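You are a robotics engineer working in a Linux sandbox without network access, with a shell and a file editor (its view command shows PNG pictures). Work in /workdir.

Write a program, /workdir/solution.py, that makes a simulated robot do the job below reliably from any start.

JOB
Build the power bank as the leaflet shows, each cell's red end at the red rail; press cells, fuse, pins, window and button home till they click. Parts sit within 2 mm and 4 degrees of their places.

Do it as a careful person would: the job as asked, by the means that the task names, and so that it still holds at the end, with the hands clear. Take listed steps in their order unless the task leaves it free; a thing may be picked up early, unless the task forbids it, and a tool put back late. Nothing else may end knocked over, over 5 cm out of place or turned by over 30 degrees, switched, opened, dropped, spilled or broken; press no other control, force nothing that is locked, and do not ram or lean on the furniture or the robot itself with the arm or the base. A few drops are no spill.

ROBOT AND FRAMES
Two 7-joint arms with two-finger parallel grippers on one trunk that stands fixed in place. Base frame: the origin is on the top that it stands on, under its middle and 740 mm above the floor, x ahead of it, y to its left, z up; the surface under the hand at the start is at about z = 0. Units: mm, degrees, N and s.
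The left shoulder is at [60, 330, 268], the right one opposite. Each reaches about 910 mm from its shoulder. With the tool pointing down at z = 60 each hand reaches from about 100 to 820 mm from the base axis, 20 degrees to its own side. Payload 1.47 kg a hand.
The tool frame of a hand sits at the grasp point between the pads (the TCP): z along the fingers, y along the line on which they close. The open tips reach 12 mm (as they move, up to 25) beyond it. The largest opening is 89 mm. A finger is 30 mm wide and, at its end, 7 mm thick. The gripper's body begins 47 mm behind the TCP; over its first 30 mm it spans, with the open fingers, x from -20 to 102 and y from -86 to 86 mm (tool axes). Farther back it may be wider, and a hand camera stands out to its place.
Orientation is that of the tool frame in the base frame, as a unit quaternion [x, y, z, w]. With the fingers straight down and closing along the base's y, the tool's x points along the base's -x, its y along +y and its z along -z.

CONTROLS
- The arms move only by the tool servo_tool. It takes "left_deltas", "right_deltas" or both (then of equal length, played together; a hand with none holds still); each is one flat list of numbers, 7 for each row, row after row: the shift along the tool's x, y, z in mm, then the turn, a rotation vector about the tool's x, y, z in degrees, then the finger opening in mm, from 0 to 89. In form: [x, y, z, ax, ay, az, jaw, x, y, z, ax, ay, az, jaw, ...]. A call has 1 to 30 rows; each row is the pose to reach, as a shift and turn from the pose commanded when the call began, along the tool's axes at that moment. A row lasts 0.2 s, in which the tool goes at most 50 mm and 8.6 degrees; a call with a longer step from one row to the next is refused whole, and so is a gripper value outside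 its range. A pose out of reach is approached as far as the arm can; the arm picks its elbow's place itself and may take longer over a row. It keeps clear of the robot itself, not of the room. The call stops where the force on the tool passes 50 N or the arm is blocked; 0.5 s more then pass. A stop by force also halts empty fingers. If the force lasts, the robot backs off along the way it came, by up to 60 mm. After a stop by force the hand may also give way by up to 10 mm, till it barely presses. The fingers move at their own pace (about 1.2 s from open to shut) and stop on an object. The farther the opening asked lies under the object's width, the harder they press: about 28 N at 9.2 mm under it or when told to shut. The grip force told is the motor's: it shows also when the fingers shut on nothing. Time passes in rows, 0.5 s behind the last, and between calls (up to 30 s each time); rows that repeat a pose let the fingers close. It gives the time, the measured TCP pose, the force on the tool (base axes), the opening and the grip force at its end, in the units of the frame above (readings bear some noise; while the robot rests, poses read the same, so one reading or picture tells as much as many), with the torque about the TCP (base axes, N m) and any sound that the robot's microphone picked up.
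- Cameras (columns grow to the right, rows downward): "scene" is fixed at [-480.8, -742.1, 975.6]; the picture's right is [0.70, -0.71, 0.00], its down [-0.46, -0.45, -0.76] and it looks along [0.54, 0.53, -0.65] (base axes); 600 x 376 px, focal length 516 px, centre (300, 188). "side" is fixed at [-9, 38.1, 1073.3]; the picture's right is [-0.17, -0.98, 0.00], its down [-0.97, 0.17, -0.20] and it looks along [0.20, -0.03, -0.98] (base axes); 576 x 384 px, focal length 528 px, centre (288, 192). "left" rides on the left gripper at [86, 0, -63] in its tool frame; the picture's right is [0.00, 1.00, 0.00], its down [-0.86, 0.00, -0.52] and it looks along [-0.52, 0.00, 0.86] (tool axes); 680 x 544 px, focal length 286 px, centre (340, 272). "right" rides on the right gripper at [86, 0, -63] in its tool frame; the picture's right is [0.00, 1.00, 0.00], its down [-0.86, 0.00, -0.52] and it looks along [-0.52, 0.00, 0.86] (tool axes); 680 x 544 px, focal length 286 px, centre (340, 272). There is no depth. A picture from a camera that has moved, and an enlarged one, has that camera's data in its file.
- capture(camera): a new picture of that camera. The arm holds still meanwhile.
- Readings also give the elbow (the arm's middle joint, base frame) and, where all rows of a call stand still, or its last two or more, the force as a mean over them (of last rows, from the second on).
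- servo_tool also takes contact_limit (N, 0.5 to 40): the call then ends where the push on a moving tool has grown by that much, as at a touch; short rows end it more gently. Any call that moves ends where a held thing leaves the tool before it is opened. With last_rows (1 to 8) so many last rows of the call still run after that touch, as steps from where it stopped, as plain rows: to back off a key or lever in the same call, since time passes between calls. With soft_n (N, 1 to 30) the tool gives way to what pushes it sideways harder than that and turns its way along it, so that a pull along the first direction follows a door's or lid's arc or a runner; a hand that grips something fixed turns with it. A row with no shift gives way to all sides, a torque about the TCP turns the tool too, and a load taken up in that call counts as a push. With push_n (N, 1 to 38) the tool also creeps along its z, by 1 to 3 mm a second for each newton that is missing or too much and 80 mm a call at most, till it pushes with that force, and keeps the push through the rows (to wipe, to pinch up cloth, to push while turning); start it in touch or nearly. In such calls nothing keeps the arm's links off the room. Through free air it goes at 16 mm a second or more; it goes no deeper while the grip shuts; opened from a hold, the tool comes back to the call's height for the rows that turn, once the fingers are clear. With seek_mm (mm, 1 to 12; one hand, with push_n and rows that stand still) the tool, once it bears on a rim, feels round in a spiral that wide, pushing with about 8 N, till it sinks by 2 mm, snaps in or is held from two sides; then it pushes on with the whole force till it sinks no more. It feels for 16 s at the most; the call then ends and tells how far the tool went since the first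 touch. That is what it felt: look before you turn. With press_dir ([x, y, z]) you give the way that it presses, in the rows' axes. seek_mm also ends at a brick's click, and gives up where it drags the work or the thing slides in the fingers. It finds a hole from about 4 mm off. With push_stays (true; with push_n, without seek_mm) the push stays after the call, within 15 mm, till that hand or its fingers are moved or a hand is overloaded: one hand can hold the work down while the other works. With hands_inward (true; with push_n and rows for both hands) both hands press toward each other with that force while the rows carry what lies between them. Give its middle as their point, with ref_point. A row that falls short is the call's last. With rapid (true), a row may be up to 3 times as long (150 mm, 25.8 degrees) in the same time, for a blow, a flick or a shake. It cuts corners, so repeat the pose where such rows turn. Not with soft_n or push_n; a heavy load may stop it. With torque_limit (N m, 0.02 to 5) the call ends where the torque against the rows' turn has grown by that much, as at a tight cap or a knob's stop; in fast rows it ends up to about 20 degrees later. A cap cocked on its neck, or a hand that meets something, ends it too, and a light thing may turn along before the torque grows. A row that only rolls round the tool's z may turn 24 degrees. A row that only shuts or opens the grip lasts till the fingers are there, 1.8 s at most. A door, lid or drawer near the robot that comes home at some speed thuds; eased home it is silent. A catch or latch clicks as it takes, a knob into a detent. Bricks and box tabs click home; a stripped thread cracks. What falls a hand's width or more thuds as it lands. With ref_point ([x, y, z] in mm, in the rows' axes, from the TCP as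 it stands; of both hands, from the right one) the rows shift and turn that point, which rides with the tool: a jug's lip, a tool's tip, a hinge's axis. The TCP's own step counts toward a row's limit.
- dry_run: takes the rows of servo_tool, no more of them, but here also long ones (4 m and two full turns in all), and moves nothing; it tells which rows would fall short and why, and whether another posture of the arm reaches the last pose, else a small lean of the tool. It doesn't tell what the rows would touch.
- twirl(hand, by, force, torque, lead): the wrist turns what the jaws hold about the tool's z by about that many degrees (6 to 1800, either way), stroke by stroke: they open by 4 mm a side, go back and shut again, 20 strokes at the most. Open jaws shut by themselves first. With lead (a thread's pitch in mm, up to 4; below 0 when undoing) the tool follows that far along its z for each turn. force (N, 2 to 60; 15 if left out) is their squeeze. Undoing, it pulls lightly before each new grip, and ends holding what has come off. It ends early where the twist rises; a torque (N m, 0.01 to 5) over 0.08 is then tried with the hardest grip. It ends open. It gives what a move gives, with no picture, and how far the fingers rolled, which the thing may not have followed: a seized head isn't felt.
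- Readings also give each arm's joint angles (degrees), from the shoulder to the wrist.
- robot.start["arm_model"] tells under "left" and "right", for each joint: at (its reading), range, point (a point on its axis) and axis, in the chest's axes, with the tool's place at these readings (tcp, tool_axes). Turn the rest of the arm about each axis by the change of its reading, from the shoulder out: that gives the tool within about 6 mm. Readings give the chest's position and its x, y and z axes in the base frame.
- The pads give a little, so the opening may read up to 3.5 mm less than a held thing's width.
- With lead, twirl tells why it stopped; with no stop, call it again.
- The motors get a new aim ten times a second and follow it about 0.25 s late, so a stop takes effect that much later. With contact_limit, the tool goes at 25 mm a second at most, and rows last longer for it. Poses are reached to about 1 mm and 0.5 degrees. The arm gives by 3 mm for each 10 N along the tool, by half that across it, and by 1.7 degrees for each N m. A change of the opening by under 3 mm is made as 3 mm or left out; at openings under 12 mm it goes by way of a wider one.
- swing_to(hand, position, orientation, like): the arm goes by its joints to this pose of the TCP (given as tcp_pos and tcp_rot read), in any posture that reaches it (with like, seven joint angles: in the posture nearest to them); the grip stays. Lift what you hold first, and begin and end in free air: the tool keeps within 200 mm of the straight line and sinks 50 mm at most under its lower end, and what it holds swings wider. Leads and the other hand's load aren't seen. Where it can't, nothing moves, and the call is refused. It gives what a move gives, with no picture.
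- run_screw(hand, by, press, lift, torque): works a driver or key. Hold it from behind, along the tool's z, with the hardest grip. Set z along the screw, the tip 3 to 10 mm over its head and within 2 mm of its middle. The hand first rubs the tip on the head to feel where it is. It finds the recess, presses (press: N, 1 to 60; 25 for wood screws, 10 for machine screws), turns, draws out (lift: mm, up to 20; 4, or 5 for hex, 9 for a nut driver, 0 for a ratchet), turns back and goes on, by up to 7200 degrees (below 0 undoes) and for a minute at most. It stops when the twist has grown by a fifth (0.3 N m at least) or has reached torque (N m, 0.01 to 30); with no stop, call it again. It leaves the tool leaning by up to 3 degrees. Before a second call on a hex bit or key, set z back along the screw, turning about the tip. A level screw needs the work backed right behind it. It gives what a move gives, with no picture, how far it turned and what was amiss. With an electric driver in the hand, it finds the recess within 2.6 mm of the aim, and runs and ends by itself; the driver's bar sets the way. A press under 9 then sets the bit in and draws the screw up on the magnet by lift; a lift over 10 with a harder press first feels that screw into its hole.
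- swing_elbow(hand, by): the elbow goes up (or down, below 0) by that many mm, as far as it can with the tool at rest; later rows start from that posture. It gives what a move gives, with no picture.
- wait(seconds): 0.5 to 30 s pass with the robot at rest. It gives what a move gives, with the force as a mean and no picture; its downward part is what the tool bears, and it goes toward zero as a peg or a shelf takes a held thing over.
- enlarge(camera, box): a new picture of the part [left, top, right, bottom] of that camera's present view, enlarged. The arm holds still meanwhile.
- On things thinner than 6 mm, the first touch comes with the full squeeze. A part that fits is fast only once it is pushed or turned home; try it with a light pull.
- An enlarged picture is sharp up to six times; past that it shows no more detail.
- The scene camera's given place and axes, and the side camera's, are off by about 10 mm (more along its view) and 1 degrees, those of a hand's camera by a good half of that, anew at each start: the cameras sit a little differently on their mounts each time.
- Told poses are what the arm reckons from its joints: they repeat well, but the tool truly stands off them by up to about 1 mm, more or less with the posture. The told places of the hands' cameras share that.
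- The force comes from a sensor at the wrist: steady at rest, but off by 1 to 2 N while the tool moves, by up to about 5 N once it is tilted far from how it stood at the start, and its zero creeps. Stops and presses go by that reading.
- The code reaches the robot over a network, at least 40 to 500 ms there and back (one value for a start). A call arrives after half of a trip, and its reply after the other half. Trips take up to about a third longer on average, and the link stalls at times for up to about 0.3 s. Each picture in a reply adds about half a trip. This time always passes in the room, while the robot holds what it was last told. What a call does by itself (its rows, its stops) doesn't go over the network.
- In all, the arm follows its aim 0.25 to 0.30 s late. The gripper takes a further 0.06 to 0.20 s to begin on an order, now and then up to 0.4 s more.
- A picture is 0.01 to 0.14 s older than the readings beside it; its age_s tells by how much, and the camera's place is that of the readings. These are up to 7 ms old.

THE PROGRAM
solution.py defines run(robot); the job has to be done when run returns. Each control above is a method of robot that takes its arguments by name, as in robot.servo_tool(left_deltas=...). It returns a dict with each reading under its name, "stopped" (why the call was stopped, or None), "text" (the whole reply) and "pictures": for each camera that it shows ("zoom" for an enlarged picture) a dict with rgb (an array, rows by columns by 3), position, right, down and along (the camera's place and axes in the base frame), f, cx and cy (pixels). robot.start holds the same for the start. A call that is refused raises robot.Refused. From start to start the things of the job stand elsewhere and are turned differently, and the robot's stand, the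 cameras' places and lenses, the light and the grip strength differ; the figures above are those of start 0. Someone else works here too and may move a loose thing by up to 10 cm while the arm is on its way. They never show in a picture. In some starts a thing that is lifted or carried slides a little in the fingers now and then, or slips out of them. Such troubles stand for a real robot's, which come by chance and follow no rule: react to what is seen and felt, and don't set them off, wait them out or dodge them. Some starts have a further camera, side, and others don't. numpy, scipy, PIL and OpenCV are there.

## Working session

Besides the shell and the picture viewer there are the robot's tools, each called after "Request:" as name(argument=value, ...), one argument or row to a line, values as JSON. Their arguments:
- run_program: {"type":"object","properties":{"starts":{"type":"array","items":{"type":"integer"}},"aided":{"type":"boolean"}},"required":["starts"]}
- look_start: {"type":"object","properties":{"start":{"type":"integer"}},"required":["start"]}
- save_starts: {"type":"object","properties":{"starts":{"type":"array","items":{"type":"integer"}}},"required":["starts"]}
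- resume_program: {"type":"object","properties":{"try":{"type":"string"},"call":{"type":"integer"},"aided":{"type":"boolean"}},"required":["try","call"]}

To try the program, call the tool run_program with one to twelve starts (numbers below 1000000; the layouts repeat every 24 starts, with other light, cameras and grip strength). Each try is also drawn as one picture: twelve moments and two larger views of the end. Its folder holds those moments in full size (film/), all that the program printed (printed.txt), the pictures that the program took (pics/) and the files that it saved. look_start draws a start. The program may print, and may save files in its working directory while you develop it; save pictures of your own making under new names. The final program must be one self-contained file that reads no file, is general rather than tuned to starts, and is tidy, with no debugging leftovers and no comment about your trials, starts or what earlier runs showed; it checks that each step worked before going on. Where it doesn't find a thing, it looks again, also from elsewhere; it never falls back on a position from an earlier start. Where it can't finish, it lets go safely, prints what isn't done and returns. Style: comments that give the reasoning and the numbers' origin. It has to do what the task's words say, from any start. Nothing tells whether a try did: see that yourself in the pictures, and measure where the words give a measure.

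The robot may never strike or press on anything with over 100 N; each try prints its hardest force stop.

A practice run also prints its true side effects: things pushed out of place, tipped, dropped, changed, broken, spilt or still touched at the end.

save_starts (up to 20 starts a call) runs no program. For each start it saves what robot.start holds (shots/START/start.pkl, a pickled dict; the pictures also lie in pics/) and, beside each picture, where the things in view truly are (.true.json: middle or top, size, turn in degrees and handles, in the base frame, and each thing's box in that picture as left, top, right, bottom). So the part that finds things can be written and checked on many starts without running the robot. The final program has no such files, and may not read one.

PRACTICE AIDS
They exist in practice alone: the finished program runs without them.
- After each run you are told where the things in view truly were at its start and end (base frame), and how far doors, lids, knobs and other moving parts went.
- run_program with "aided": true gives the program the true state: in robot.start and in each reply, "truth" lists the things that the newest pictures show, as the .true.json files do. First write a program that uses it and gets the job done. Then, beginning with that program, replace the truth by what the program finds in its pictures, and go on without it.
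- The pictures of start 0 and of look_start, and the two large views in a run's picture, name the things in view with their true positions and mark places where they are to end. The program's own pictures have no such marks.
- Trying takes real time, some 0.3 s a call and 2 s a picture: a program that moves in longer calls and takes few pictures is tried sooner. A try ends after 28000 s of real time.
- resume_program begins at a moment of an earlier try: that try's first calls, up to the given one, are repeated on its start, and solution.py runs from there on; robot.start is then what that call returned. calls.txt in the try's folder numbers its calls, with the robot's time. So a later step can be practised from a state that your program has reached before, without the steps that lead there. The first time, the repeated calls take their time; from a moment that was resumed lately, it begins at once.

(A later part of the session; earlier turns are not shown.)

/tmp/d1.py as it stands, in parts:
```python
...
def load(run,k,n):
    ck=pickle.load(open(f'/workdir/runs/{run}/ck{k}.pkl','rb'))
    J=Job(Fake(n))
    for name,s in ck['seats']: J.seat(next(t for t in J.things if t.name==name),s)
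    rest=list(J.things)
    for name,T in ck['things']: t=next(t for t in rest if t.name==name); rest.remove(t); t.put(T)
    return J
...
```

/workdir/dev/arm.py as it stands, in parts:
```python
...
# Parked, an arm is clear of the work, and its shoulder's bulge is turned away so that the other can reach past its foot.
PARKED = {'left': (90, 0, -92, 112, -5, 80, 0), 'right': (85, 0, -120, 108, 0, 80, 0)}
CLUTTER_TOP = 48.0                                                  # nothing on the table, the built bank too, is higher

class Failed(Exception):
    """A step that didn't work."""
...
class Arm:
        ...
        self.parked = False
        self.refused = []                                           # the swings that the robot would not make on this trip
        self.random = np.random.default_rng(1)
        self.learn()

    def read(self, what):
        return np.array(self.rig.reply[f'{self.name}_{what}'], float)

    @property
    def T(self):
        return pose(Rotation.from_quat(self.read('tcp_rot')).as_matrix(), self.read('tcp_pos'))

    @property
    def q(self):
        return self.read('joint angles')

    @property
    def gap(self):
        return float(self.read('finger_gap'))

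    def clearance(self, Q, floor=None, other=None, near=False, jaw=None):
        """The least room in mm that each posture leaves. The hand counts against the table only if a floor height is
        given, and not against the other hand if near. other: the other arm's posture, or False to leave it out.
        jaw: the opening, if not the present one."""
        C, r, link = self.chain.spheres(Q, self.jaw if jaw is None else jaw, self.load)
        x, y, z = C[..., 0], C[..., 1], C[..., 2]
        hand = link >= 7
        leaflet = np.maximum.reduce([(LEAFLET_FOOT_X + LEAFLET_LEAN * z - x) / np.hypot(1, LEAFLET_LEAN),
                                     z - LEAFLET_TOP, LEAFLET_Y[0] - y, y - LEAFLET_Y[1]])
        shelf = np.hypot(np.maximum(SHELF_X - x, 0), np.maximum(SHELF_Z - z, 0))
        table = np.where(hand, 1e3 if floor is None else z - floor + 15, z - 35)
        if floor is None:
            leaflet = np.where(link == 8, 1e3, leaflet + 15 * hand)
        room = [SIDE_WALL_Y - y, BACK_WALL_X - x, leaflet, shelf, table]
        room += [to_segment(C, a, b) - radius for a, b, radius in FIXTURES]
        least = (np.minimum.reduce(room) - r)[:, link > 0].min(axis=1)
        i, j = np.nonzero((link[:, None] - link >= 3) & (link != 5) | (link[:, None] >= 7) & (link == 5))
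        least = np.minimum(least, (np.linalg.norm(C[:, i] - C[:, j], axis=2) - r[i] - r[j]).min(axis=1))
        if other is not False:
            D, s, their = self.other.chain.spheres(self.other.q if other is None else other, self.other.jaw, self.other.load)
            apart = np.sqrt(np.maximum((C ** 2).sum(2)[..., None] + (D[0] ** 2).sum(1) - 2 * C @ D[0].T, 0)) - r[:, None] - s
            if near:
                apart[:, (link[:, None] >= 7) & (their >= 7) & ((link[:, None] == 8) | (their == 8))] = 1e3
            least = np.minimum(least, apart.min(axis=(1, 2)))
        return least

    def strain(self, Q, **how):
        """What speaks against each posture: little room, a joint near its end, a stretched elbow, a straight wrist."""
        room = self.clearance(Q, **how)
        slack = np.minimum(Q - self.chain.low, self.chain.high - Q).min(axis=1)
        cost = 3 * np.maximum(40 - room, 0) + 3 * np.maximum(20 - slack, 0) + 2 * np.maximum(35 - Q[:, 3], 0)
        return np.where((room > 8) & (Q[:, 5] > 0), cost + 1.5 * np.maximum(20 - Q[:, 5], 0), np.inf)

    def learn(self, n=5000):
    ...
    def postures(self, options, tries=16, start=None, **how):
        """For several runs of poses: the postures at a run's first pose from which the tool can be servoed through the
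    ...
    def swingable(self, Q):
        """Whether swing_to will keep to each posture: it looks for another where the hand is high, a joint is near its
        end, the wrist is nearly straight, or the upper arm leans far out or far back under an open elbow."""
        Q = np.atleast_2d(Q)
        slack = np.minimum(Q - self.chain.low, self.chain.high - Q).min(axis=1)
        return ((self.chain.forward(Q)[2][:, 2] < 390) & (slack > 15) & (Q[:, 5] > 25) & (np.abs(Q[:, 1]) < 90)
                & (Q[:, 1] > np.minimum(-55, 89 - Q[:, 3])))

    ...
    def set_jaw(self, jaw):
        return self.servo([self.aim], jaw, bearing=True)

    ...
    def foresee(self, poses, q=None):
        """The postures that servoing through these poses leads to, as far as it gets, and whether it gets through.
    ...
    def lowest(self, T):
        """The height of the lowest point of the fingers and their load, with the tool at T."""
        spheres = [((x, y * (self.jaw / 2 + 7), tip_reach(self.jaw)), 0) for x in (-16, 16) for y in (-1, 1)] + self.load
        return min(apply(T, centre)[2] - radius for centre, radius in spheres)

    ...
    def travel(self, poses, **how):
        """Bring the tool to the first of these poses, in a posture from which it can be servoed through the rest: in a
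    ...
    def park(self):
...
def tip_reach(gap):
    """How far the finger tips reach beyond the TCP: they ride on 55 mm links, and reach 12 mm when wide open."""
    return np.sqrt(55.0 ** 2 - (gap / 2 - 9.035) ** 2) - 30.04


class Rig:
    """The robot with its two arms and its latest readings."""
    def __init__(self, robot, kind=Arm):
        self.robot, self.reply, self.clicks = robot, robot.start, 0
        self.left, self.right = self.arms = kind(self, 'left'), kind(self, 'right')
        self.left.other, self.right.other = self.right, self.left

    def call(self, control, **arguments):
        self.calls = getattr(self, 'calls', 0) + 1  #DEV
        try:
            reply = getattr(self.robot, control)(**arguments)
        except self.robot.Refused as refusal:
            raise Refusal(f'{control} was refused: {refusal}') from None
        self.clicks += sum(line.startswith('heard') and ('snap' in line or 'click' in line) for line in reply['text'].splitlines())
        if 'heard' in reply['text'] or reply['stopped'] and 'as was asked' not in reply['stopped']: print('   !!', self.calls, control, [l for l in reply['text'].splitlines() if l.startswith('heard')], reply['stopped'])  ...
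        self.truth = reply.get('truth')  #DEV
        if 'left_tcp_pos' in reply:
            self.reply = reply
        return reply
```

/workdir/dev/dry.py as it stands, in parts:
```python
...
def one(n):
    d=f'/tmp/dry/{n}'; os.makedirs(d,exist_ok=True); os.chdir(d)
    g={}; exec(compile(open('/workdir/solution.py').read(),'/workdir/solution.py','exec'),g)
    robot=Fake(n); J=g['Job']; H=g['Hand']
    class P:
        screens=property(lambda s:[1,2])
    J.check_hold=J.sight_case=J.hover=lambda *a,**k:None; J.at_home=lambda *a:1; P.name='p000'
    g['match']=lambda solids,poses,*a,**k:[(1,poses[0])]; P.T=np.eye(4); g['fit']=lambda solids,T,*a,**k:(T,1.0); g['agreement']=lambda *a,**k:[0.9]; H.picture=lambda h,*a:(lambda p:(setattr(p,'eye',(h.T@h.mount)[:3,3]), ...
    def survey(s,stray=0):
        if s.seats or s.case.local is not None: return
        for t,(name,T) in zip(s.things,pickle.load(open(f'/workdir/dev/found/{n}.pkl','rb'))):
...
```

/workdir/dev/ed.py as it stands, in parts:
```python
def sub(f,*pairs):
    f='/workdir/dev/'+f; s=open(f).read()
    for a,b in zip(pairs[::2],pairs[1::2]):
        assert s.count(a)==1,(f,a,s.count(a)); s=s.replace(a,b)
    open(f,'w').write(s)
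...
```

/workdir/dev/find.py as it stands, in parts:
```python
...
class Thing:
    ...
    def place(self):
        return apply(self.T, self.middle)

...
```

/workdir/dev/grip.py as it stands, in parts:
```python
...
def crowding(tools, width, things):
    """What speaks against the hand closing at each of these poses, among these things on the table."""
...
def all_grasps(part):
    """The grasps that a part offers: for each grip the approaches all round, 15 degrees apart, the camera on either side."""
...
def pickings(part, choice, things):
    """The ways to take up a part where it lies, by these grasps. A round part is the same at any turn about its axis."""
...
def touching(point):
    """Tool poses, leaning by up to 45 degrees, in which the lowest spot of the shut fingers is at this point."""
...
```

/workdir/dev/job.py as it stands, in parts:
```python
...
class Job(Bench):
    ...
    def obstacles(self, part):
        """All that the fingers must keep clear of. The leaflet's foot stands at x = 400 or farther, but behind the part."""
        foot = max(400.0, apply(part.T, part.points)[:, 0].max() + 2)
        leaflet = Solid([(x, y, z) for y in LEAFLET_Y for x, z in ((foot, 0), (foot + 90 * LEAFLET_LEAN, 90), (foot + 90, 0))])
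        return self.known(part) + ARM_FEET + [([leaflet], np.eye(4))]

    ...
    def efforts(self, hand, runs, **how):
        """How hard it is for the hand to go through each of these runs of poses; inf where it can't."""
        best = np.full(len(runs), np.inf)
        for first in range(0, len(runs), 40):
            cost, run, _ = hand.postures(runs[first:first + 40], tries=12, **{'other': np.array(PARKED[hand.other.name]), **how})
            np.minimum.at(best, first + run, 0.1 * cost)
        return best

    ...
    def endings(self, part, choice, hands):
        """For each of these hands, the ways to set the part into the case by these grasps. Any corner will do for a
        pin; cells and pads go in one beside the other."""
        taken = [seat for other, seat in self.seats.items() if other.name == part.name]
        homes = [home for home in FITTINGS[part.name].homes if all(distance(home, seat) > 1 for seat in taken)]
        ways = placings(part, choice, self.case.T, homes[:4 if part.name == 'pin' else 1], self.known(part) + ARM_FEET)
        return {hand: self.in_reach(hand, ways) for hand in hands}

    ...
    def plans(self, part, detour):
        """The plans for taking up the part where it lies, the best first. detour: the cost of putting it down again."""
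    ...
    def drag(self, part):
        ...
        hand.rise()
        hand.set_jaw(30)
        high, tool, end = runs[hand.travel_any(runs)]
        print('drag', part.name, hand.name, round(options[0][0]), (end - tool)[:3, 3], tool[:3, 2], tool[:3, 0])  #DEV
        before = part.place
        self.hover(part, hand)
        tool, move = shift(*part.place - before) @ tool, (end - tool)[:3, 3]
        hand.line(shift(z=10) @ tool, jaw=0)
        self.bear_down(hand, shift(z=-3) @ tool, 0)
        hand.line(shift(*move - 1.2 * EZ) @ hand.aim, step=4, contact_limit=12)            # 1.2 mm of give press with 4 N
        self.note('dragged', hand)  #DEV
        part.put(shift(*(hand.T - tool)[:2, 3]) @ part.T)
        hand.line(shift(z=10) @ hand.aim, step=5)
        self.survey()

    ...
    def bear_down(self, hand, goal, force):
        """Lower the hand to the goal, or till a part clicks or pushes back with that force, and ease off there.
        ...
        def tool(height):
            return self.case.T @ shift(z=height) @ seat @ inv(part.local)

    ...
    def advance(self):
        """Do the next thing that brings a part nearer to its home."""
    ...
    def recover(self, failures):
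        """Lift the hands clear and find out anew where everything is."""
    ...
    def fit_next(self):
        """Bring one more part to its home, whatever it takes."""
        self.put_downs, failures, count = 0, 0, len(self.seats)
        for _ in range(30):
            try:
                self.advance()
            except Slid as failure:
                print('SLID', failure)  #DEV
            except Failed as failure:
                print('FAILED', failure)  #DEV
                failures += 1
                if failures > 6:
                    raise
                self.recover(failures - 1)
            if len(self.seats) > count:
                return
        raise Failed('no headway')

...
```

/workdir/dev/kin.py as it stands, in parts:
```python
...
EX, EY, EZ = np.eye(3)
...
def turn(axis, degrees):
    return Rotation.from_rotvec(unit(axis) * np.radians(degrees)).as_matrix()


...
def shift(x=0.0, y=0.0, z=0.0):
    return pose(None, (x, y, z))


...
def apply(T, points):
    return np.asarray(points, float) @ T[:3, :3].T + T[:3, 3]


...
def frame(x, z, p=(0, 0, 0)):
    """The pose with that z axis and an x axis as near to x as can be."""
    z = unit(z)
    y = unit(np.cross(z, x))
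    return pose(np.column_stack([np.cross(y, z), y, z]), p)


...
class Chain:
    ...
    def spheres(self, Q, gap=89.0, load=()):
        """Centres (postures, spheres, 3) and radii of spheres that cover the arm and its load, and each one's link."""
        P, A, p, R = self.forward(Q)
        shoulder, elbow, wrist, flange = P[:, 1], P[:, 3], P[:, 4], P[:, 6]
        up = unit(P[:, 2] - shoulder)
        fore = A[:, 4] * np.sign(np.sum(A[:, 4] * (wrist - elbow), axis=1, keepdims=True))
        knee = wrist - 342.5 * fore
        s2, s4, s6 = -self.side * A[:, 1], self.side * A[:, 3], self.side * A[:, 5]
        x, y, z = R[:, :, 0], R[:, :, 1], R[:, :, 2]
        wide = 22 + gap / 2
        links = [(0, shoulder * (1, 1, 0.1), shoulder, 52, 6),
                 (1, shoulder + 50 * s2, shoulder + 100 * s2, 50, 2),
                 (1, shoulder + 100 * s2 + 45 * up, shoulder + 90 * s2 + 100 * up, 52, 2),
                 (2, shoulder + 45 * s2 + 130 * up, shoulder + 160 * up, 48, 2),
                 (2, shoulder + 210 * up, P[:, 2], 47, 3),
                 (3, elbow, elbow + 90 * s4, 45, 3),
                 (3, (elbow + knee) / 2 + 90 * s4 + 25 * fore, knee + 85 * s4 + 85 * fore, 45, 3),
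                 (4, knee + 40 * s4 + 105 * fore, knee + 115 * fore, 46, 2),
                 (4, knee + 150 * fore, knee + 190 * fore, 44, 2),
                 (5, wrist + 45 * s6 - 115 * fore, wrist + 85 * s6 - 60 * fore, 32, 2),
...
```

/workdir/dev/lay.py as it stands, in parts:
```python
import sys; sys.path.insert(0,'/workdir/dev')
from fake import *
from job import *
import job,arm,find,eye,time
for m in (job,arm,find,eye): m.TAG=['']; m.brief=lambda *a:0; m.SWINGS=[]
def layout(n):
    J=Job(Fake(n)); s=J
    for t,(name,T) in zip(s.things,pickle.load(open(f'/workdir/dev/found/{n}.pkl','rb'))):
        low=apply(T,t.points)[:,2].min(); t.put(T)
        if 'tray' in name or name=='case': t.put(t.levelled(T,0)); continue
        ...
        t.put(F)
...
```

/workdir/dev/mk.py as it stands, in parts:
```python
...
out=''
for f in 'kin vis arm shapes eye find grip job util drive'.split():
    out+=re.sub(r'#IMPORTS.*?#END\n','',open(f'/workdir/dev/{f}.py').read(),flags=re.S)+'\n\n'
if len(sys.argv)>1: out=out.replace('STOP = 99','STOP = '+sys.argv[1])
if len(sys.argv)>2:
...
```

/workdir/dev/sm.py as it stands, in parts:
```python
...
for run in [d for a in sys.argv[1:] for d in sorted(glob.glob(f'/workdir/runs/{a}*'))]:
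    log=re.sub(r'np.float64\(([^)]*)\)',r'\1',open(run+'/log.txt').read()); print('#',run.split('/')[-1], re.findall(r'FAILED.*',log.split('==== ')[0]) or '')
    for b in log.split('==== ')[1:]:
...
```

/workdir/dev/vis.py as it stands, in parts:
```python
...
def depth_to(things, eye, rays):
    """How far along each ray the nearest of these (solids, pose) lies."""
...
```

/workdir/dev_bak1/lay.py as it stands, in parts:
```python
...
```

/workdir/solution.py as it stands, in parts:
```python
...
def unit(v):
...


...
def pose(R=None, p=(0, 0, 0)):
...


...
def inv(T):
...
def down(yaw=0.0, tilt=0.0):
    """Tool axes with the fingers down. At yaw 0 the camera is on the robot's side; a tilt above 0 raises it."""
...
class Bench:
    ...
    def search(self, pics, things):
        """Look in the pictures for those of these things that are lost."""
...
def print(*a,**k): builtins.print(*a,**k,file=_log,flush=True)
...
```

```bash
cd /workdir/dev; cat ed.py; python3 - <<'E'
from ed import *
sub('arm.py',"PARKED = {'left': (90, 0, -92, 112, -5, 80, 0), 'right': (85, 0, -120, 108, 0, 80, 0)}","PARKED = {'left': (115, 40, -120, 130, 10, 55, 0), 'right': (45, -35, -70, 120, -25, 80, 0)}",
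'''        """What speaks against each posture: little room, a joint near its end, a stretched elbow, a straight wrist."""
''','''        """What speaks against each posture: little room, a joint near its end, a stretched elbow, a straight wrist, or an
        upright upper arm with the elbow's axis across the shoulder's. There the servo would throw the arm about."""
''',
'''        return np.where((room > 8) & (Q[:, 5] > 0), cost + 1.5 * np.maximum(20 - Q[:, 5], 0), np.inf)
''','''        knot = np.hypot(Q[:, 1], np.abs(Q[:, 2]) - 90)
        cost += 1.5 * np.maximum(20 - Q[:, 5], 0) + 3 * np.maximum(30 - knot, 0)
        return np.where((room > 8) & (Q[:, 5] > 0) & (knot > 15), cost, np.inf)
''',
'''        end, the wrist is nearly straight, or the upper arm leans far out or far back under an open elbow."""''','''        end, the wrist is nearly straight, or the upper arm is upright, leans far out or far back under an open elbow."""''',
"(Q[:, 5] > 25) & (np.abs(Q[:, 1]) < 90)","(Q[:, 5] > 25) & (np.abs(np.abs(Q[:, 1]) - 50) < 40)")
E
cat > mkx.py <<'E'
# mkx.py experiment.py : solution.py = library + experiment
import sys,re
out=''
for f in 'kin vis arm shapes eye find grip job util'.split():
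    out+=re.sub(r'#IMPORTS.*?#END\n','',open(f'/workdir/dev/{f}.py').read(),flags=re.S)+'\n\n'
open('/workdir/solution.py','w').write(out+open(sys.argv[1]).read())
E
cat > /tmp/exp1.py <<'E'
import re
def run(robot):
    rig=Rig(robot,Hand); L,R=rig.arms
    R.park(); L.park()
    out=[]
    for hand,foot,dirn,tag in ((L,(60,-330),(1,0.3),'other'),(R,(60,-330),(1,0.3),'own'),(R,(0,0),(1,-0.3),'mast')):
        hand.other.park()
        d=unit(np.r_[dirn,0])
        for yaw in (0,90,180,270):
            az=np.degrees(np.arctan2(d[1],d[0]))
            at=lambda r,z: pose(down(az+yaw),np.r_[foot,z]+d*r)
            try:
                hand.set_jaw(20); hand.travel([at(260,110),at(230,60)])
            except Failed as e:
                print('skip',tag,yaw,e); continue
            for z in (25,60,110,170,230):
                poses=[at(260,z)]+[at(r,z) for r in range(230,80,-6)]
                back=inv(hand.aim); rows=[]
                for T in poses:
                    s=back@T; rows+=[*s[:3,3],*Rotation.from_matrix(s[:3,:3]).as_rotvec(degrees=True),20]
                r=robot.dry_run(**{hand.name+'_deltas':[float(v) for v in rows]})
                t=r['text']; m=re.search(r'rows? (\d+)',t)
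                q=hand.q; Q=[]
                for T in poses:
                    w,ok=hand.foresee([T],q); q=w[-1]; Q.append(q)
                out.append((tag,yaw,z,hand.name,np.array(Q),hand.other.q,t))
                k=int(m.group(1))-1 if m else None
                print(tag,yaw,z,k is not None and (236-6*k,hand.clearance(Q[k]).round(1)),t[:330].replace('\n',' | '))
    pickle.dump(out,open('out.pkl','wb'))
E
python3 mkx.py /tmp/exp1.py
```

```text
def sub(f,*pairs):
    f='/workdir/dev/'+f; s=open(f).read()
    for a,b in zip(pairs[::2],pairs[1::2]):
        assert s.count(a)==1,(f,a,s.count(a)); s=s.replace(a,b)
    open(f,'w').write(s)
def between(f,start,end,new):
    f='/workdir/dev/'+f; s=open(f).read(); assert s.count(start)==1,(start,s.count(start)); i=s.index(start); j=s.index(end,i+1) if end else len(s)
    open(f,'w').write(s[:i]+new+s[j:])
```

Request:
run_program(
  starts=[13],
)

```text
start 13: the program ran to its end; ended at 111 s after 95 calls; force stops 0; side effects: none; picture: runs/029_start13/film.png
truly, at the start (base frame, mm): power bank case middle [213.0, -70.0, 13.0], turned -90.0 degrees; socket board middle [312.0, 279.0, 12.0], turned 71.0 degrees; torch module middle [182.0, 375.0, 8.0], turned 78.0 degrees; cell pad middle [229.0, -308.0, 14.0], turned -88.0 degrees; cell pad middle [184.0, -310.0, 14.0], turned -88.0 degrees; power bank lid middle [311.0, -305.0, 18.0], turned -88.0 degrees; flat fuse middle [214.0, 160.0, 7.0], turned 160.0 degrees; round cell middle [385.0, 359.0, 9.0], turned -14.0 degrees; round cell middle [313.0, 239.0, 14.0], turned 90.0 degrees; round cell middle [313.0, 203.0, 14.0], turned -90.0 degrees; round cell middle [313.0, 167.0, 14.0], turned -90.0 degrees; round cell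 middle [313.0, 131.0, 14.0], turned 90.0 degrees; round cell middle [313.0, 95.0, 14.0], turned -90.0 degrees; corner pin middle [130.0, 257.0, 7.0], turned -148.0 degrees; corner pin middle [285.0, 341.0, 7.0], turned -63.0 degrees; corner pin middle [224.0, 313.0, 10.0], turned 57.0 degrees
truly, at the end (base frame, mm): power bank case middle [213.0, -70.0, 13.0], turned -90.0 degrees; socket board middle [312.0, 279.0, 12.0], turned 71.0 degrees; torch module middle [182.0, 375.0, 8.0], turned 78.0 degrees; cell pad middle [229.0, -308.0, 14.0], turned -88.0 degrees; cell pad middle [184.0, -310.0, 14.0], turned -88.0 degrees; power bank lid middle [311.0, -305.0, 18.0], turned -88.0 degrees; flat fuse middle [214.0, 160.0, 7.0], turned 160.0 degrees; round cell middle [385.0, 359.0, 9.0], turned -14.0 degrees; round cell middle [313.0, 239.0, 14.0], turned 90.0 degrees; round cell middle [313.0, 203.0, 14.0], turned -90.0 degrees; round cell middle [313.0, 167.0, 14.0], turned -90.0 degrees; round cell middle [313.0, 131.0, 14.0], turned 90.0 degrees; round cell middle [313.0, 95.0, 14.0], turned -90.0 degrees; corner pin middle [130.0, 257.0, 7.0], turned -148.0 degrees; corner pin middle [285.0, 341.0, 7.0], turned -63.0 degrees; corner pin middle [224.0, 313.0, 10.0], turned 57.0 degrees
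```

```bash
cd /workdir; cut -c1-230 runs/029_start13/log.txt | sed 's/np.float64//; s/array//; s/approached as far as the arm can//'
```

```text
other 0 25 (176, ([15.])) left hand would fall short: row 11, 12, 13, 14, 15, 16, 17, 18, 19, 20, 21, 22, 23, 24, 25, 26 (row 11: the arm would meet the robot's body; short by 4.0 mm and 0.0 degrees; no clear posture reaches 
other 0 60 (176, ([14.1])) left hand would fall short: row 11, 12, 13, 14, 15, 16, 17, 18, 19, 20, 21, 22, 23, 24, 25, 26 (row 11: the arm would meet the robot's body; short by 4.0 mm and 0.0 degrees; no clear posture reaches
other 0 110 (170, ([8.1])) left hand would fall short: row 12, 13, 14, 15, 16, 17, 18, 19, 20, 21, 22, 23, 24, 25, 26 (row 12: the arm would meet the other arm; short by 8.0 mm and 0.0 degrees; no clear posture reaches the la
other 0 170 (176, ([15.1])) left hand would fall short: row 11, 12, 13, 14, 15, 16, 17, 18, 19, 20, 21, 22, 23, 24, 25, 26 (row 11: the arm would meet the other arm; short by 8.0 mm and 0.0 degrees; no clear posture reaches t
other 0 230 (158, ([0.3])) left hand would fall short: row 14, 15, 16, 17, 18, 19, 20, 21, 22, 23, 24, 25, 26 (row 14: the arm would meet the other arm; short by 8.0 mm and 0.0 degrees; no clear posture reaches the last pose 
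other 90 25 (140, ([22.9])) left hand would fall short: row 17, 18, 19, 20, 21, 22, 23, 24, 25, 26 (row 17: the arm would meet the robot's body; short by 5.0 mm and 0.0 degrees; no clear posture reaches the last pose from her
other 90 60 (128, ([20.4])) left hand would fall short: row 19, 20, 21, 22, 23, 24, 25, 26 (row 19: the arm would meet the robot's body; short by 5.0 mm and 0.0 degrees; no clear posture reaches the last pose from here)
other 90 110 (128, ([20.3])) left hand would fall short: row 19, 20, 21, 22, 23, 24, 25, 26 (row 19: the arm would meet the other arm; short by 5.0 mm and 0.0 degrees; no clear posture reaches the last pose from here)
other 90 170 (122, ([14.3])) left hand would fall short: row 20, 21, 22, 23, 24, 25, 26 (row 20: the arm would meet the robot's body; short by 6.0 mm and 0.0 degrees; no clear posture reaches the last pose from here)
other 90 230 (134, ([27.5])) left hand would fall short: row 18, 19, 20, 21, 22, 23, 24, 25, 26 (row 18: the arm would meet the other arm; short by 4.0 mm and 0.0 degrees; no clear posture reaches the last pose from here)
other 180 25 (122, ([11.1])) left hand would fall short: row 20, 21, 22, 23, 24, 25, 26 (row 20: the arm would meet the other arm; short by 5.0 mm and 0.0 degrees; no clear posture reaches the last pose from here)
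other 180 60 (122, ([11.8])) left hand would fall short: row 20, 21, 22, 23, 24, 25, 26 (row 20: the arm would meet the robot's body; short by 6.0 mm and 0.0 degrees; no clear posture reaches the last pose from here)
other 180 110 (122, ([11.6])) left hand would fall short: row 20, 21, 22, 23, 24, 25, 26 (row 20: the arm would meet the robot's body; short by 4.0 mm and 0.0 degrees; no clear posture reaches the last pose from here)
other 180 170 (128, ([17.1])) left hand would fall short: row 19, 20, 21, 22, 23, 24, 25, 26 (row 19: the arm would meet the other arm; short by 5.0 mm and 0.0 degrees; no clear posture reaches the last pose from here)
other 180 230 (104, ([16.9])) left hand would fall short: row 23, 24, 25, 26 (row 23: the arm would meet the other arm; short by 9.0 mm and 0.0 degrees; no clear posture reaches the last pose from here)
other 270 25 (140, ([24.3])) left hand would fall short: row 17, 18, 19, 20, 21, 22, 23, 24, 25, 26 (row 17: the arm would meet the robot's body; short by 6.0 mm and 0.0 degrees; no clear posture reaches the last pose from he
other 270 60 (128, ([20.4])) left hand would fall short: row 19, 20, 21, 22, 23, 24, 25, 26 (row 19: the arm would meet the robot's body; short by 6.0 mm and 0.0 degrees; no clear posture reaches the last pose from here)
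other 270 110 (128, ([20.3])) left hand would fall short: row 19, 20, 21, 22, 23, 24, 25, 26 (row 19: the arm would meet the robot's body; short by 6.0 mm and 0.0 degrees; no clear posture reaches the last pose from here)
other 270 170 (122, ([14.3])) left hand would fall short: row 20, 21, 22, 23, 24, 25, 26 (row 20: the arm would meet the other arm; short by 6.0 mm and 0.0 degrees; no clear posture reaches the last pose from here)
other 270 230 (134, ([27.5])) left hand would fall short: row 18, 19, 20, 21, 22, 23, 24, 25, 26 (row 18: the arm would meet the other arm; short by 5.0 mm and 0.0 degrees; no clear posture reaches the last pose from here)
own 0 25 (176, ([33.3])) right hand would fall short: row 11, 12, 13, 14, 15, 16, 17, 18, 19, 20, 21, 22, 23, 24, 25, 26 (row 11: the arm would meet the robot's body; short by 5.0 mm and 0.0 degrees; no clear posture reaches 
own 0 60 (176, ([32.3])) right hand would fall short: row 11, 12, 13, 14, 15, 16, 17, 18, 19, 20, 21, 22, 23, 24, 25, 26 (row 11: the arm would meet the robot's body; short by 5.0 mm and 0.0 degrees; no clear posture reaches 
own 0 110 (170, ([8.2])) right hand would fall short: row 12, 13, 14, 15, 16, 17, 18, 19, 20, 21, 22, 23, 24, 25, 26 (row 12: the arm would meet the robot's body; short by 7.0 mm and 0.0 degrees; no clear posture reaches the 
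own 0 170 (182, ([21.1])) right hand would fall short: row 10, 11, 12, 13, 14, 15, 16, 17, 18, 19, 20, 21, 22, 23, 24, 25, 26 (row 10: the arm would meet the robot's body; short by 4.0 mm and 0.0 degrees; no clear posture rea
own 0 230 (164, ([6.])) right hand would fall short: row 13, 14, 15, 16, 17, 18, 19, 20, 21, 22, 23, 24, 25, 26 (row 13: the arm would meet the robot's body; short by 4.0 mm and 0.0 degrees; no clear posture reaches the last 
own 90 25 (176, ([50.2])) right hand would fall short: row 11, 12, 13, 14, 15, 16, 17, 18, 19, 20, 21, 22, 23, 24, 25, 26 (row 11: the arm would meet the robot's body; short by 5.0 mm and 0.0 degrees; no clear posture reaches
own 90 60 (158, ([50.8])) right hand would fall short: row 14, 15, 16, 17, 18, 19, 20, 21, 22, 23, 24, 25, 26 (row 14: joint 2, 4 at its end (1 is at the shoulder); short by 7.0 mm and 0.0 degrees; no clear posture reaches th
own 90 110 (128, ([45.4])) right hand would fall short: row 19, 20, 21, 22, 23, 24, 25, 26 (row 19: the arm would meet the robot's body; short by 6.0 mm and 0.0 degrees; no clear posture reaches the last pose from here)
own 90 170 (122, ([14.3])) right hand would fall short: row 20, 21, 22, 23, 24, 25, 26 (row 20: the arm would meet the robot's body; short by 6.0 mm and 0.0 degrees; no clear posture reaches the last pose from here)
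own 90 230 (122, ([15.7])) right hand would fall short: row 20, 21, 22, 23, 24, 25, 26 (row 20: the arm would meet the robot's body; short by 6.0 mm and 0.0 degrees; no clear posture reaches the last pose from here)
own 180 25 (170, ([50.2])) right hand would fall short: row 12, 13, 14, 15, 16, 17, 18, 19, 20, 21, 22, 23, 24, 25, 26 (row 12: joint 4 at its end (1 is at the shoulder); short by 8.0 mm and 0.0 degrees; no clear posture reac
own 180 60 (158, ([50.4])) right hand would fall short: row 14, 15, 16, 17, 18, 19, 20, 21, 22, 23, 24, 25, 26 (row 14: joint 2, 4 at its end (1 is at the shoulder); short by 7.0 mm and 0.0 degrees; no clear posture reaches t
own 180 110 (122, ([45.5])) right hand would fall short: row 20, 21, 22, 23, 24, 25, 26 (row 20: joint 2, 4 at its end (1 is at the shoulder); short by 8.0 mm and 0.0 degrees; no clear posture reaches the last pose from here)
own 180 170 (128, ([17.2])) right hand would fall short: row 19, 20, 21, 22, 23, 24, 25, 26 (row 19: the arm would meet the robot's body; short by 6.0 mm and 0.0 degrees; no clear posture reaches the last pose from here)
own 180 230 (98, ([12.5])) right hand would fall short: row 24, 25, 26 (row 24: the arm would meet the robot's body; short by 6.0 mm and 0.0 degrees; no clear posture reaches the last pose from here; it does with the tool tur
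own 270 25 (170, ([50.5])) right hand would fall short: row 12, 13, 14, 15, 16, 17, 18, 19, 20, 21, 22, 23, 24, 25, 26 (row 12: joint 4 at its end (1 is at the shoulder); short by 7.0 mm and 0.0 degrees; no clear posture reac
own 270 60 (158, ([50.6])) right hand would fall short: row 14, 15, 16, 17, 18, 19, 20, 21, 22, 23, 24, 25, 26 (row 14: joint 2, 4 at its end (1 is at the shoulder); short by 6.0 mm and 0.0 degrees; no clear posture reaches t
own 270 110 (128, ([43.8])) right hand would fall short: row 19, 20, 21, 22, 23, 24, 25, 26 (row 19: the arm would meet the robot's body; short by 6.0 mm and 0.0 degrees; no clear posture reaches the last pose from here)
own 270 170 (122, ([14.3])) right hand would fall short: row 20, 21, 22, 23, 24, 25, 26 (row 20: the arm would meet the robot's body; short by 5.0 mm and 0.0 degrees; no clear posture reaches the last pose from here)
own 270 230 (134, ([27.5])) right hand would fall short: row 18, 19, 20, 21, 22, 23, 24, 25, 26 (row 18: the arm would meet the robot's body; short by 4.0 mm and 0.0 degrees; no clear posture reaches the last pose from here)
mast 0 25 (122, ([-40.1])) right hand would fall short: row 20, 21, 22, 23, 24, 25, 26 (row 20: the arm would meet the robot's body; short by 8.0 mm and 0.0 degrees; no clear posture reaches the last pose from here; it does w
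mast 0 60 (110, ([-40.7])) right hand would fall short: row 22, 23, 24, 25, 26 (row 22: the arm would meet the robot's body; short by 7.0 mm and 0.0 degrees; no clear posture reaches the last pose from here; it does with the 
mast 0 110 (98, ([-8.3])) right hand would fall short: row 24, 25, 26 (row 24: the arm would meet the robot's body; short by 6.0 mm and 0.0 degrees; no clear posture reaches the last pose from here; it does with the tool turn
mast 0 170 False every row is in reach
mast 0 230 False every row is in reach
mast 90 25 (86, ([-39.8])) right hand would fall short: row 26 (row 26: the arm would meet the robot's body; short by 9.0 mm and 0.0 degrees; no clear posture reaches the last pose from here; it does with the tool turned by [
mast 90 60 False every row is in reach
mast 90 110 False every row is in reach
mast 90 170 False every row is in reach
mast 90 230 False every row is in reach
mast 180 25 False every row is in reach
mast 180 60 False every row is in reach
mast 180 110 False every row is in reach
mast 180 170 False every row is in reach
mast 180 230 False every row is in reach
mast 270 25 (92, ([-34.4])) right hand would fall short: row 25, 26 (row 25: the arm would meet the robot's body; short by 4.0 mm and 0.0 degrees; no clear posture reaches the last pose from here; it does with the tool turned
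mast 270 60 False every row is in reach
mast 270 110 False every row is in reach
mast 270 170 False every row is in reach
mast 270 230 False every row is in reach
```

```bash
cd /workdir/dev; python3 - <<'E'
from ed import *
sub('kin.py',"        links = [(0, shoulder * (1, 1, 0.1), shoulder, 52, 6),\n","        links = [(0, shoulder * (1, 1, 0.1), shoulder * (1, 1, 0.1), 62, 1),\n                 (0, shoulder * (1, 1, 0.26), shoulder, 52, 5),\n")
sub('arm.py',
"CLUTTER_TOP = 48.0  ","BERTH = 12.0                                                        # the robot stops this much farther from itself than we do from walls\nCLUTTER_TOP = 48.0  ",
"        C, r, link = self.chain.spheres(Q, self.jaw if jaw is None else jaw, self.load)\n","        C, r, link = self.chain.spheres(Q, self.span if jaw is None else jaw, self.load)\n",
"        least = np.minimum(least, (np.linalg.norm(C[:, i] - C[:, j], axis=2) - r[i] - r[j]).min(axis=1))\n",
"        berth = self.rig.berth * (link[j] <= 1)\n        least = np.minimum(least, (np.linalg.norm(C[:, i] - C[:, j], axis=2) - r[i] - r[j] - berth).min(axis=1))\n",
"self.other.q if other is None else other, self.other.jaw, self.other.load)","self.other.q if other is None else other, self.other.span, self.other.load)",
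"            if near:\n","            apart -= self.rig.berth * ((link[:, None] < 7) | (their < 7))\n            if near:\n",
'''    def clearance(self, Q''','''    @property
    def span(self):
        """How wide the fingers stand or are about to."""
        return max(self.jaw, self.gap)

    def clearance(self, Q''',
"y * (self.jaw / 2 + 7), tip_reach(self.jaw))","y * (self.span / 2 + 7), tip_reach(self.span))",
"        self.robot, self.reply, self.clicks = robot, robot.start, 0\n","        self.robot, self.reply, self.clicks, self.berth = robot, robot.start, 0, BERTH\n",
"        self.truth = reply.get('truth')  #DEV\n","        if 'would meet' in reply['text']:                           # the robot's own check has held an arm back\n            self.berth = min(self.berth + 4, 2 * BERTH)\n            print('   !! would meet', self.calls)  #DEV\n        self.truth = reply.get('truth')  #DEV\n")
sub('job.py',
"        self.bear_down(hand, shift(z=-3) @ tool, 0)\n","        if abs(self.bear_down(hand, shift(z=-4) @ tool, 0)[2, 3] - tool[2, 3]) > 3:\n            raise Failed(f'the fingers did not come to rest on the {part.name}')\n",
"        self.put_downs, failures, count = 0, 0, len(self.seats)\n","        self.put_downs, self.rig.berth, failures, count = 0, BERTH, 0, len(self.seats)\n",
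'''            try:
                self.advance()
''','''            try:
                if amiss:
                    self.recover(failures - 1)
                amiss = False
                self.advance()
''',
"                self.recover(failures - 1)\n            if len","                amiss = True\n            if len",
"        for _ in range(30):\n            try:","        amiss = False\n        for _ in range(30):\n            try:")
E
python3 mk.py; export OMP_NUM_THREADS=1 OPENBLAS_NUM_THREADS=1; timeout 570 python3 dry.py 13 16 0 23
```

```text
16 boa:NNN!  ['NoWay: no hand can get at the board'] swings 20 t 33 {'no hand can get at the board'}
13 boa:r20 tor:r67l20p fus:DDDDDDD!  ['Failed: the fingers did not come to rest on the fuse'] swings 50 t 38 {'the fingers did not come to rest on the fuse'}
23 boa:r21 tor:r24 fus:l76r44ph cel:r34 cel:l21 cel:l20 cel:l19 cel:l18 cel:l17 pad:l46 pad:l14 lid:l9N pin:r105l36ph pin:r40h pin:DDDDDDD!  ['Failed: the fingers did not come to rest on the pin'] swings 119 t 103 {'the fingers did not come to rest on the pin'}
0 boa:l18l22C tor:r71l16p fus:l104l50ph cel:l19 cel:l17 cel:l17 cel:l19 cel:r25 cel:l19 pad:l75 pad:l14 lid:l9 pin:l10 pin:l41hD! pin:DDDD!  ['Failed: the fingers did not come to rest on the pin'] swings 129 t 119 {'the fingers did not come to rest on the pin', 'no hand can get at the pin'}
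```

```bash
cd /workdir/dev; python3 - <<'E'
from ed import *
sub('job.py',"        if abs(self.bear_down(hand, shift(z=-4) @ tool, 0)[2, 3] - tool[2, 3]) > 3:","        if self.bear_down(hand, shift(z=-3) @ tool, 0)[2, 3] > tool[2, 3] + 3:")
E
grep -v "^ \|^settle" /tmp/dry/16/log.txt | cut -c1-200 | head -20
cat > /tmp/q1.py <<'E'
from lay import *
import sys
J=layout(int(sys.argv[1])); name=sys.argv[2]
for part in [t for t in J.things if t.name==name]:
  print(name,part.place,np.degrees(np.arctan2(part.T[1,0],part.T[0,0])))
  for b in (12,6,0,-8):
    J.rig.berth=b
    J.homeward=J.endings(part,all_grasps(part),J.rig.arms)
    picks=pickings(part,all_grasps(part),J.obstacles(part))
    pl=J.plans(part,50)
    print(b,len(picks),len(pl),[(round(p.cost),p.hand.name[0],p.width,p.tool[:3,2].round(1).tolist(),p.tool[:3,0].round(1).tolist()) for p in pl[:3]])
E
export OMP_NUM_THREADS=1 OPENBLAS_NUM_THREADS=1; PYTHONPATH=. timeout 500 python3 /tmp/q1.py 16 board | sed 's/np.float64//g'
```

```text
==== 0 board call 4 clock 12 real 2 cpu 2 rss 96
NOWAY left 15 1 [178.28 297.45 123.48] [178.28 297.45 123.48]
FAILED no hand can get at the board
NOWAY left 10 1 [178.28 297.45 123.48] [178.28 297.45 123.48]
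FAILED no hand can get at the board
FAILED no hand can get at the board
FAILED no hand can get at the board
FAILED no hand can get at the board
NOWAY left 7 1 [180.98 352.94 123.48] [180.98 352.94 123.48]
FAILED no hand can get at the board
FAILED no hand can get at the board
Traceback (most recent call last):
NoWay: no hand can get at the board
Traceback (most recent call last):
  File "/tmp/q1.py", line 1, in <module>
    from lay import *
  File "/workdir/dev/lay.py", line 2, in <module>
    from fake import *
  File "/workdir/dev/fake.py", line 2, in <module>
    from arm import *
  File "/workdir/dev/arm.py", line 2, in <module>
    from vis import *
  File "/workdir/dev/vis.py", line 2, in <module>
    from kin import *
  File "/workdir/dev/kin.py", line 6, in <module>
    import cv2
ModuleNotFoundError: No module named 'cv2'
```

View /workdir/runs/028_start16/film.png

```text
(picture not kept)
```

```bash
cd /workdir/dev; sed -i '1i import sys; sys.path.insert(0,"/workdir/dev")' /tmp/q1.py; export OMP_NUM_THREADS=1 OPENBLAS_NUM_THREADS=1; for n in board torch; do timeout 500 python3 /tmp/q1.py 16 $n | sed 's/np.float64//g'; done
cat > /tmp/q2.py <<'E'
import sys; sys.path.insert(0,"/workdir/dev")
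from lay import *
for n in range(24):
    J=layout(n); o=[]
    for t in J.things[3:]:
        d=min(np.linalg.norm(t.place[:2]-(60,330*s)) for s in (1,-1)); m=np.linalg.norm(t.place[:2]-(55,0))
        if d<125: o.append(f'{t.name}{t.place[:2].round().astype(int).tolist()}f{d:.0f}')
        if m<110: o.append(f'{t.name}{t.place[:2].round().astype(int).tolist()}m{m:.0f}')
    print(n,*[x for x in o if not x.startswith('pad')])
E
timeout 300 python3 /tmp/q2.py
```

```text
board [163.6 326.    7.6] -91.0703857920407
12 5 0 []
6 5 0 []
0 5 0 []
-8 5 0 []
torch [154.4 378.3   7.5] -79.50765842807334
12 16 3 [(73, 'l', (26.0), [-0.5, -0.1, -0.9], [0.9, 0.2, -0.5]), (76, 'l', (26.0), [-0.7, -0.1, -0.7], [-0.7, -0.1, 0.7]), (107, 'l', (26.0), [-0.7, -0.1, -0.7], [0.7, 0.1, -0.7])]
6 16 3 [(71, 'l', (26.0), [-0.5, -0.1, -0.9], [0.9, 0.2, -0.5]), (74, 'l', (26.0), [-0.7, -0.1, -0.7], [-0.7, -0.1, 0.7]), (105, 'l', (26.0), [-0.7, -0.1, -0.7], [0.7, 0.1, -0.7])]
0 16 3 [(69, 'l', (26.0), [-0.5, -0.1, -0.9], [0.9, 0.2, -0.5]), (73, 'l', (26.0), [-0.7, -0.1, -0.7], [-0.7, -0.1, 0.7]), (103, 'l', (26.0), [-0.7, -0.1, -0.7], [0.7, 0.1, -0.7])]
-8 16 3 [(67, 'l', (26.0), [-0.5, -0.1, -0.9], [0.9, 0.2, -0.5]), (73, 'l', (26.0), [-0.7, -0.1, -0.7], [-0.7, -0.1, 0.7]), (103, 'l', (26.0), [-0.7, -0.1, -0.7], [0.7, 0.1, -0.7])]
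0 pin[141, 373]f91 window[135, -319]f75
1 button[153, -34]m104
2 pin[180, 295]f125 button[144, 21]m91
3 pin[150, 297]f96 torch[178, 352]f120
4
5
6 pin[142, 379]f96
7
8 torch[154, 350]f96
9 pin[140, -51]m100
10 pin[142, 12]m87 torch[162, 324]f102
11 pin[129, 64]m98 button[149, 15]m96
12
13 pin[130, 258]f101
14 window[145, -62]m109
15
16 button[146, -24]m95 torch[154, 378]f106 fuse[145, 42]m100 board[164, 326]f104
17
18
19 pin[140, 248]f114 torch[164, 373]f112
20 pin[154, -44]m108
21
22
23 pin[135, 259]f104
```

```bash
cd /workdir/dev; cat > /tmp/q3.py <<'E'
import sys; sys.path.insert(0,"/workdir/dev")
from lay import *
J=layout(16); L,R=J.rig.arms; part=[t for t in J.things if t.name=='board'][0]
things=J.obstacles(part)
top = apply(part.T, part.solids[0].middle) + 50 * EZ
top[2] -= depth_to([(part.solids, part.T)], top, -EZ[None])[0]
print(top,[ (t.name,t.place.round()) for t in J.things if np.linalg.norm(t.place-part.place)<90], J.trays[0].T[:3,3])
tools=touching(top); c=crowding(shift(z=-1)@tools,0,things); tools=tools[np.isfinite(c)]; print(len(tools))
for b in (12,0):
  J.rig.berth=b
  for h in (L,R):
    e=J.efforts(h,[[shift(z=50)@T,T] for T in tools],jaw=30); e2=J.efforts(h,[[T@shift(z=-50),T] for T in tools],jaw=0)
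    print(b,h.name,[(T[:3,2].round(1).tolist(),T[:3,0].round(1).tolist(),round(x),) for T,x in zip(tools,e) if np.isfinite(x)][:6])
    print(b,h.name,'axial',[(T[:3,2].round(1).tolist(),T[:3,0].round(1).tolist(),round(x),) for T,x in zip(tools,e2) if np.isfinite(x)][:6])
T=frame((0.94,0,-0.34),(-0.34,0,-0.94),(164.5,325,60)); R.jaw=0; J.rig.berth=0
c,r,Q=R.postures([[T]],tries=40,jaw=0)
for q in Q[:3]:
    C,r,link=R.chain.spheres(q,0); D,s,their=L.chain.spheres(L.q,89)
    d=np.linalg.norm(C[0][:,None]-D[0],axis=2)-r[:,None]-s; i,j=np.unravel_index(d.argmin(),d.shape); print(q,R.clearance(q,jaw=0),d.min(),link[i],C[0,i],their[j],D[0,j])
for pk in pickings(part,all_grasps(part),things): print(pk.grasps.width,pk.tools[0][:3,2],pk.tools[0][:3,0],pk.costs.min())
E
export OMP_NUM_THREADS=1 OPENBLAS_NUM_THREADS=1; timeout 500 python3 /tmp/q3.py | sed 's/np.float64//g'
```

```text
[163.6 326.   15. ] [('pin', array([204., 261.,  11.])), ('torch', array([154., 378.,   8.])), ('board', array([164., 326.,   8.]))] [257.3 184.7   0. ]
63
12 left []
12 left axial [([-0.4, -0.2, -0.9], [-0.0, -1.0, 0.3], 15), ([-0.4, 0.2, -0.9], [-0.0, -1.0, -0.3], 15), ([-0.4, 0.2, -0.9], [0.0, 1.0, 0.3], 15), ([-0.4, -0.2, -0.9], [0.0, 1.0, -0.3], 14), ([-0.4, 0.6, -0.7], [-0.4, 0.6, 0.7], 13), ([-0.6, 0.4, -0.7], [-0.6, 0.4, 0.7], 12)]
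12 right []
12 right axial [([-0.2, 0.4, -0.9], [-0.5, -0.8, -0.3], 13), ([-0.4, 0.2, -0.9], [-0.0, -1.0, -0.3], 14), ([-0.0, 0.5, -0.9], [0.8, 0.5, 0.3], 12), ([-0.2, 0.4, -0.9], [0.5, 0.8, 0.3], 12), ([-0.4, 0.2, -0.9], [0.0, 1.0, 0.3], 13), ([-0.4, 0.6, -0.7], [-0.4, 0.6, 0.7], 14)]
0 left [([-0.7, 0.0, -0.7], [-0.7, 0.0, 0.7], 9), ([-0.6, -0.4, -0.7], [-0.6, -0.4, 0.7], 10), ([-0.5, 0.0, -0.9], [-0.5, -0.8, 0.3], 16), ([-0.4, -0.2, -0.9], [-0.0, -1.0, 0.3], 15), ([-0.4, 0.2, -0.9], [-0.0, -1.0, -0.3], 16), ([-0.5, -0.0, -0.9], [0.5, -0.8, -0.3], 15)]
0 left axial [([-0.7, 0.0, -0.7], [-0.7, 0.0, 0.7], 9), ([-0.5, 0.0, -0.9], [-0.5, -0.8, 0.3], 12), ([-0.4, -0.2, -0.9], [-0.0, -1.0, 0.3], 11), ([-0.4, 0.2, -0.9], [-0.0, -1.0, -0.3], 12), ([-0.5, -0.0, -0.9], [0.5, -0.8, -0.3], 12), ([-0.4, -0.2, -0.9], [0.8, -0.5, -0.3], 13)]
0 right [([-0.7, 0.0, -0.7], [-0.7, 0.0, 0.7], 12), ([-0.4, 0.2, -0.9], [-0.8, -0.5, 0.3], 13), ([-0.0, 0.5, -0.9], [-0.8, -0.5, -0.3], 15), ([-0.5, 0.0, -0.9], [-0.5, -0.8, 0.3], 16), ([-0.2, 0.4, -0.9], [-0.5, -0.8, -0.3], 13), ([-0.4, 0.2, -0.9], [-0.0, -1.0, -0.3], 14)]
0 right axial [([-0.4, 0.2, -0.9], [-0.8, -0.5, 0.3], 13), ([-0.0, 0.5, -0.9], [-0.8, -0.5, -0.3], 14), ([-0.5, 0.0, -0.9], [-0.5, -0.8, 0.3], 11), ([-0.2, 0.4, -0.9], [-0.5, -0.8, -0.3], 9), ([0.0, 0.0, -1.0], [-0.0, -1.0, 0.0], 18), ([0.0, 0.3, -0.9], [-0.0, -0.9, -0.3], 13)]
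[ 52.6  61.1  39.7  64.2 -16.   67.7  83. ] [25.7] 25.686698071697535 8 [161.8 329.   52.5] 0 [ 60.3 330.   26.8]
[66.4 55.  14.4 64.5  8.1 66.7 71.7] [25.7] 25.686698071697805 8 [161.8 329.   52.5] 0 [ 60.3 330.   26.8]
[71.6 54.3  5.5 64.2 16.  67.7 68.1] [25.7] 25.686698071697748 8 [161.8 329.   52.5] 0 [ 60.3 330.   26.8]
32.0 [ 0.   0.7 -0.7] [0.  0.7 0.7] 13.804312818827464
32.0 [-0.  -0.7 -0.7] [-0.  -0.7  0.7] 13.912421185678927
32.0 [-0.  -0.7 -0.7] [ 0.   0.7 -0.7] 53.03239857566581
32.0 [-0.  -0.5 -0.9] [-0.  -0.9  0.5] 29.8837375208397
32.0 [-0.  -0.5 -0.9] [ 0.   0.9 -0.5] 29.8837375208397
```

```bash
cd /workdir/dev; cat > /tmp/exp1.py <<'E'
import re
def run(robot):
    rig=Rig(robot,Hand); L,R=rig.arms
    R.park(); L.park()
    out=[]
    for hand,az in ((R,-40),(R,0),(L,0),(R,30)):
        hand.other.park(); foot=(60,330)
        d=turn(EZ,az)[:,0]
        for tag,Rt in (('camout45',down(180,-45)),('camout25',down(180,-25)),('camin45',down(0,45)),('roll30',turn(EY,30)@down(90)),('roll45',turn(EY,45)@down(90)),('roll-30',turn(EY,30)@down(-90))):
            Rt=turn(EZ,az)@Rt
            if Rt[:,2]@d>0: print('wrong lean',tag); continue
            at=lambda r,z: pose(Rt,np.r_[foot,z]+d*r-Rt[:,2]*24)
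            try:
                hand.set_jaw(0); hand.travel([at(170,80),at(150,15)])
            except Failed as e:
                print('skip',tag,e); continue
            for jaw in (0,20):
                poses=[at(150,15)]+[at(r,12) for r in range(124,66,-2)]
                back=inv(hand.aim); rows=[]
                for T in poses:
                    s=back@T; rows+=[*s[:3,3],*Rotation.from_matrix(s[:3,:3]).as_rotvec(degrees=True),jaw]
                t=robot.dry_run(**{hand.name+'_deltas':[float(v) for v in rows]})['text']; m=re.search(r'\(row (\d+): ([^;]*); short by ([\d.]+)',t)
                q=hand.q; Q=[]
                for T in poses:
                    w,ok=hand.foresee([T],q); q=w[-1]; Q.append(q)
                out.append((tag,az,jaw,hand.name,np.array(Q),hand.other.q,t))
                rig.berth=0
                if m: k=int(m.group(1))-1; print(hand.name,az,tag,jaw,'r',126-2*k,m.group(3),m.group(2)[-18:],hand.clearance(Q[k],jaw=jaw).round(1))
                else: print(hand.name,az,tag,jaw,t[:80])
    pickle.dump(out,open('out.pkl','wb'))
E
python3 mkx.py /tmp/exp1.py; python3 - <<'E'
import json,glob
for n in (0,4,13):
    print(n,{(t['name'],tuple(t.get('centre',t.get('middle')))) for f in glob.glob(f'/workdir/shots/{n}/pics/*.true.json') for t in json.load(open(f))['things'] if 'window' in t['name']})
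E
```

```text
0 set()
4 set()
13 set()
```

Request:
run_program(
  starts=[13],
)

```text
start 13: the program ran to its end; ended at 131 s after 84 calls; force stops 0; side effects: none; picture: runs/030_start13/film.png
truly, at the start (base frame, mm): power bank case middle [213.0, -70.0, 13.0], turned -90.0 degrees; socket board middle [312.0, 279.0, 12.0], turned 71.0 degrees; torch module middle [182.0, 375.0, 8.0], turned 78.0 degrees; cell pad middle [229.0, -308.0, 14.0], turned -88.0 degrees; cell pad middle [184.0, -310.0, 14.0], turned -88.0 degrees; power bank lid middle [311.0, -305.0, 18.0], turned -88.0 degrees; flat fuse middle [214.0, 160.0, 7.0], turned 160.0 degrees; round cell middle [385.0, 359.0, 9.0], turned -14.0 degrees; round cell middle [313.0, 239.0, 14.0], turned 90.0 degrees; round cell middle [313.0, 203.0, 14.0], turned -90.0 degrees; round cell middle [313.0, 167.0, 14.0], turned -90.0 degrees; round cell middle [313.0, 131.0, 14.0], turned 90.0 degrees; round cell middle [313.0, 95.0, 14.0], turned -90.0 degrees; corner pin middle [130.0, 257.0, 7.0], turned -148.0 degrees; corner pin middle [285.0, 341.0, 7.0], turned -63.0 degrees; corner pin middle [224.0, 313.0, 10.0], turned 57.0 degrees
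truly, at the end (base frame, mm): power bank case middle [213.0, -70.0, 13.0], turned -90.0 degrees; socket board middle [312.0, 279.0, 12.0], turned 71.0 degrees; torch module middle [182.0, 375.0, 8.0], turned 78.0 degrees; cell pad middle [229.0, -308.0, 14.0], turned -88.0 degrees; cell pad middle [184.0, -310.0, 14.0], turned -88.0 degrees; power bank lid middle [311.0, -305.0, 18.0], turned -88.0 degrees; flat fuse middle [214.0, 160.0, 7.0], turned 160.0 degrees; round cell middle [385.0, 359.0, 9.0], turned -14.0 degrees; round cell middle [313.0, 239.0, 14.0], turned 90.0 degrees; round cell middle [313.0, 203.0, 14.0], turned -90.0 degrees; round cell middle [313.0, 167.0, 14.0], turned -90.0 degrees; round cell middle [313.0, 131.0, 14.0], turned 90.0 degrees; round cell middle [313.0, 95.0, 14.0], turned -90.0 degrees; corner pin middle [130.0, 257.0, 7.0], turned -148.0 degrees; corner pin middle [285.0, 341.0, 7.0], turned -63.0 degrees; corner pin middle [224.0, 313.0, 10.0], turned 57.0 degrees
```

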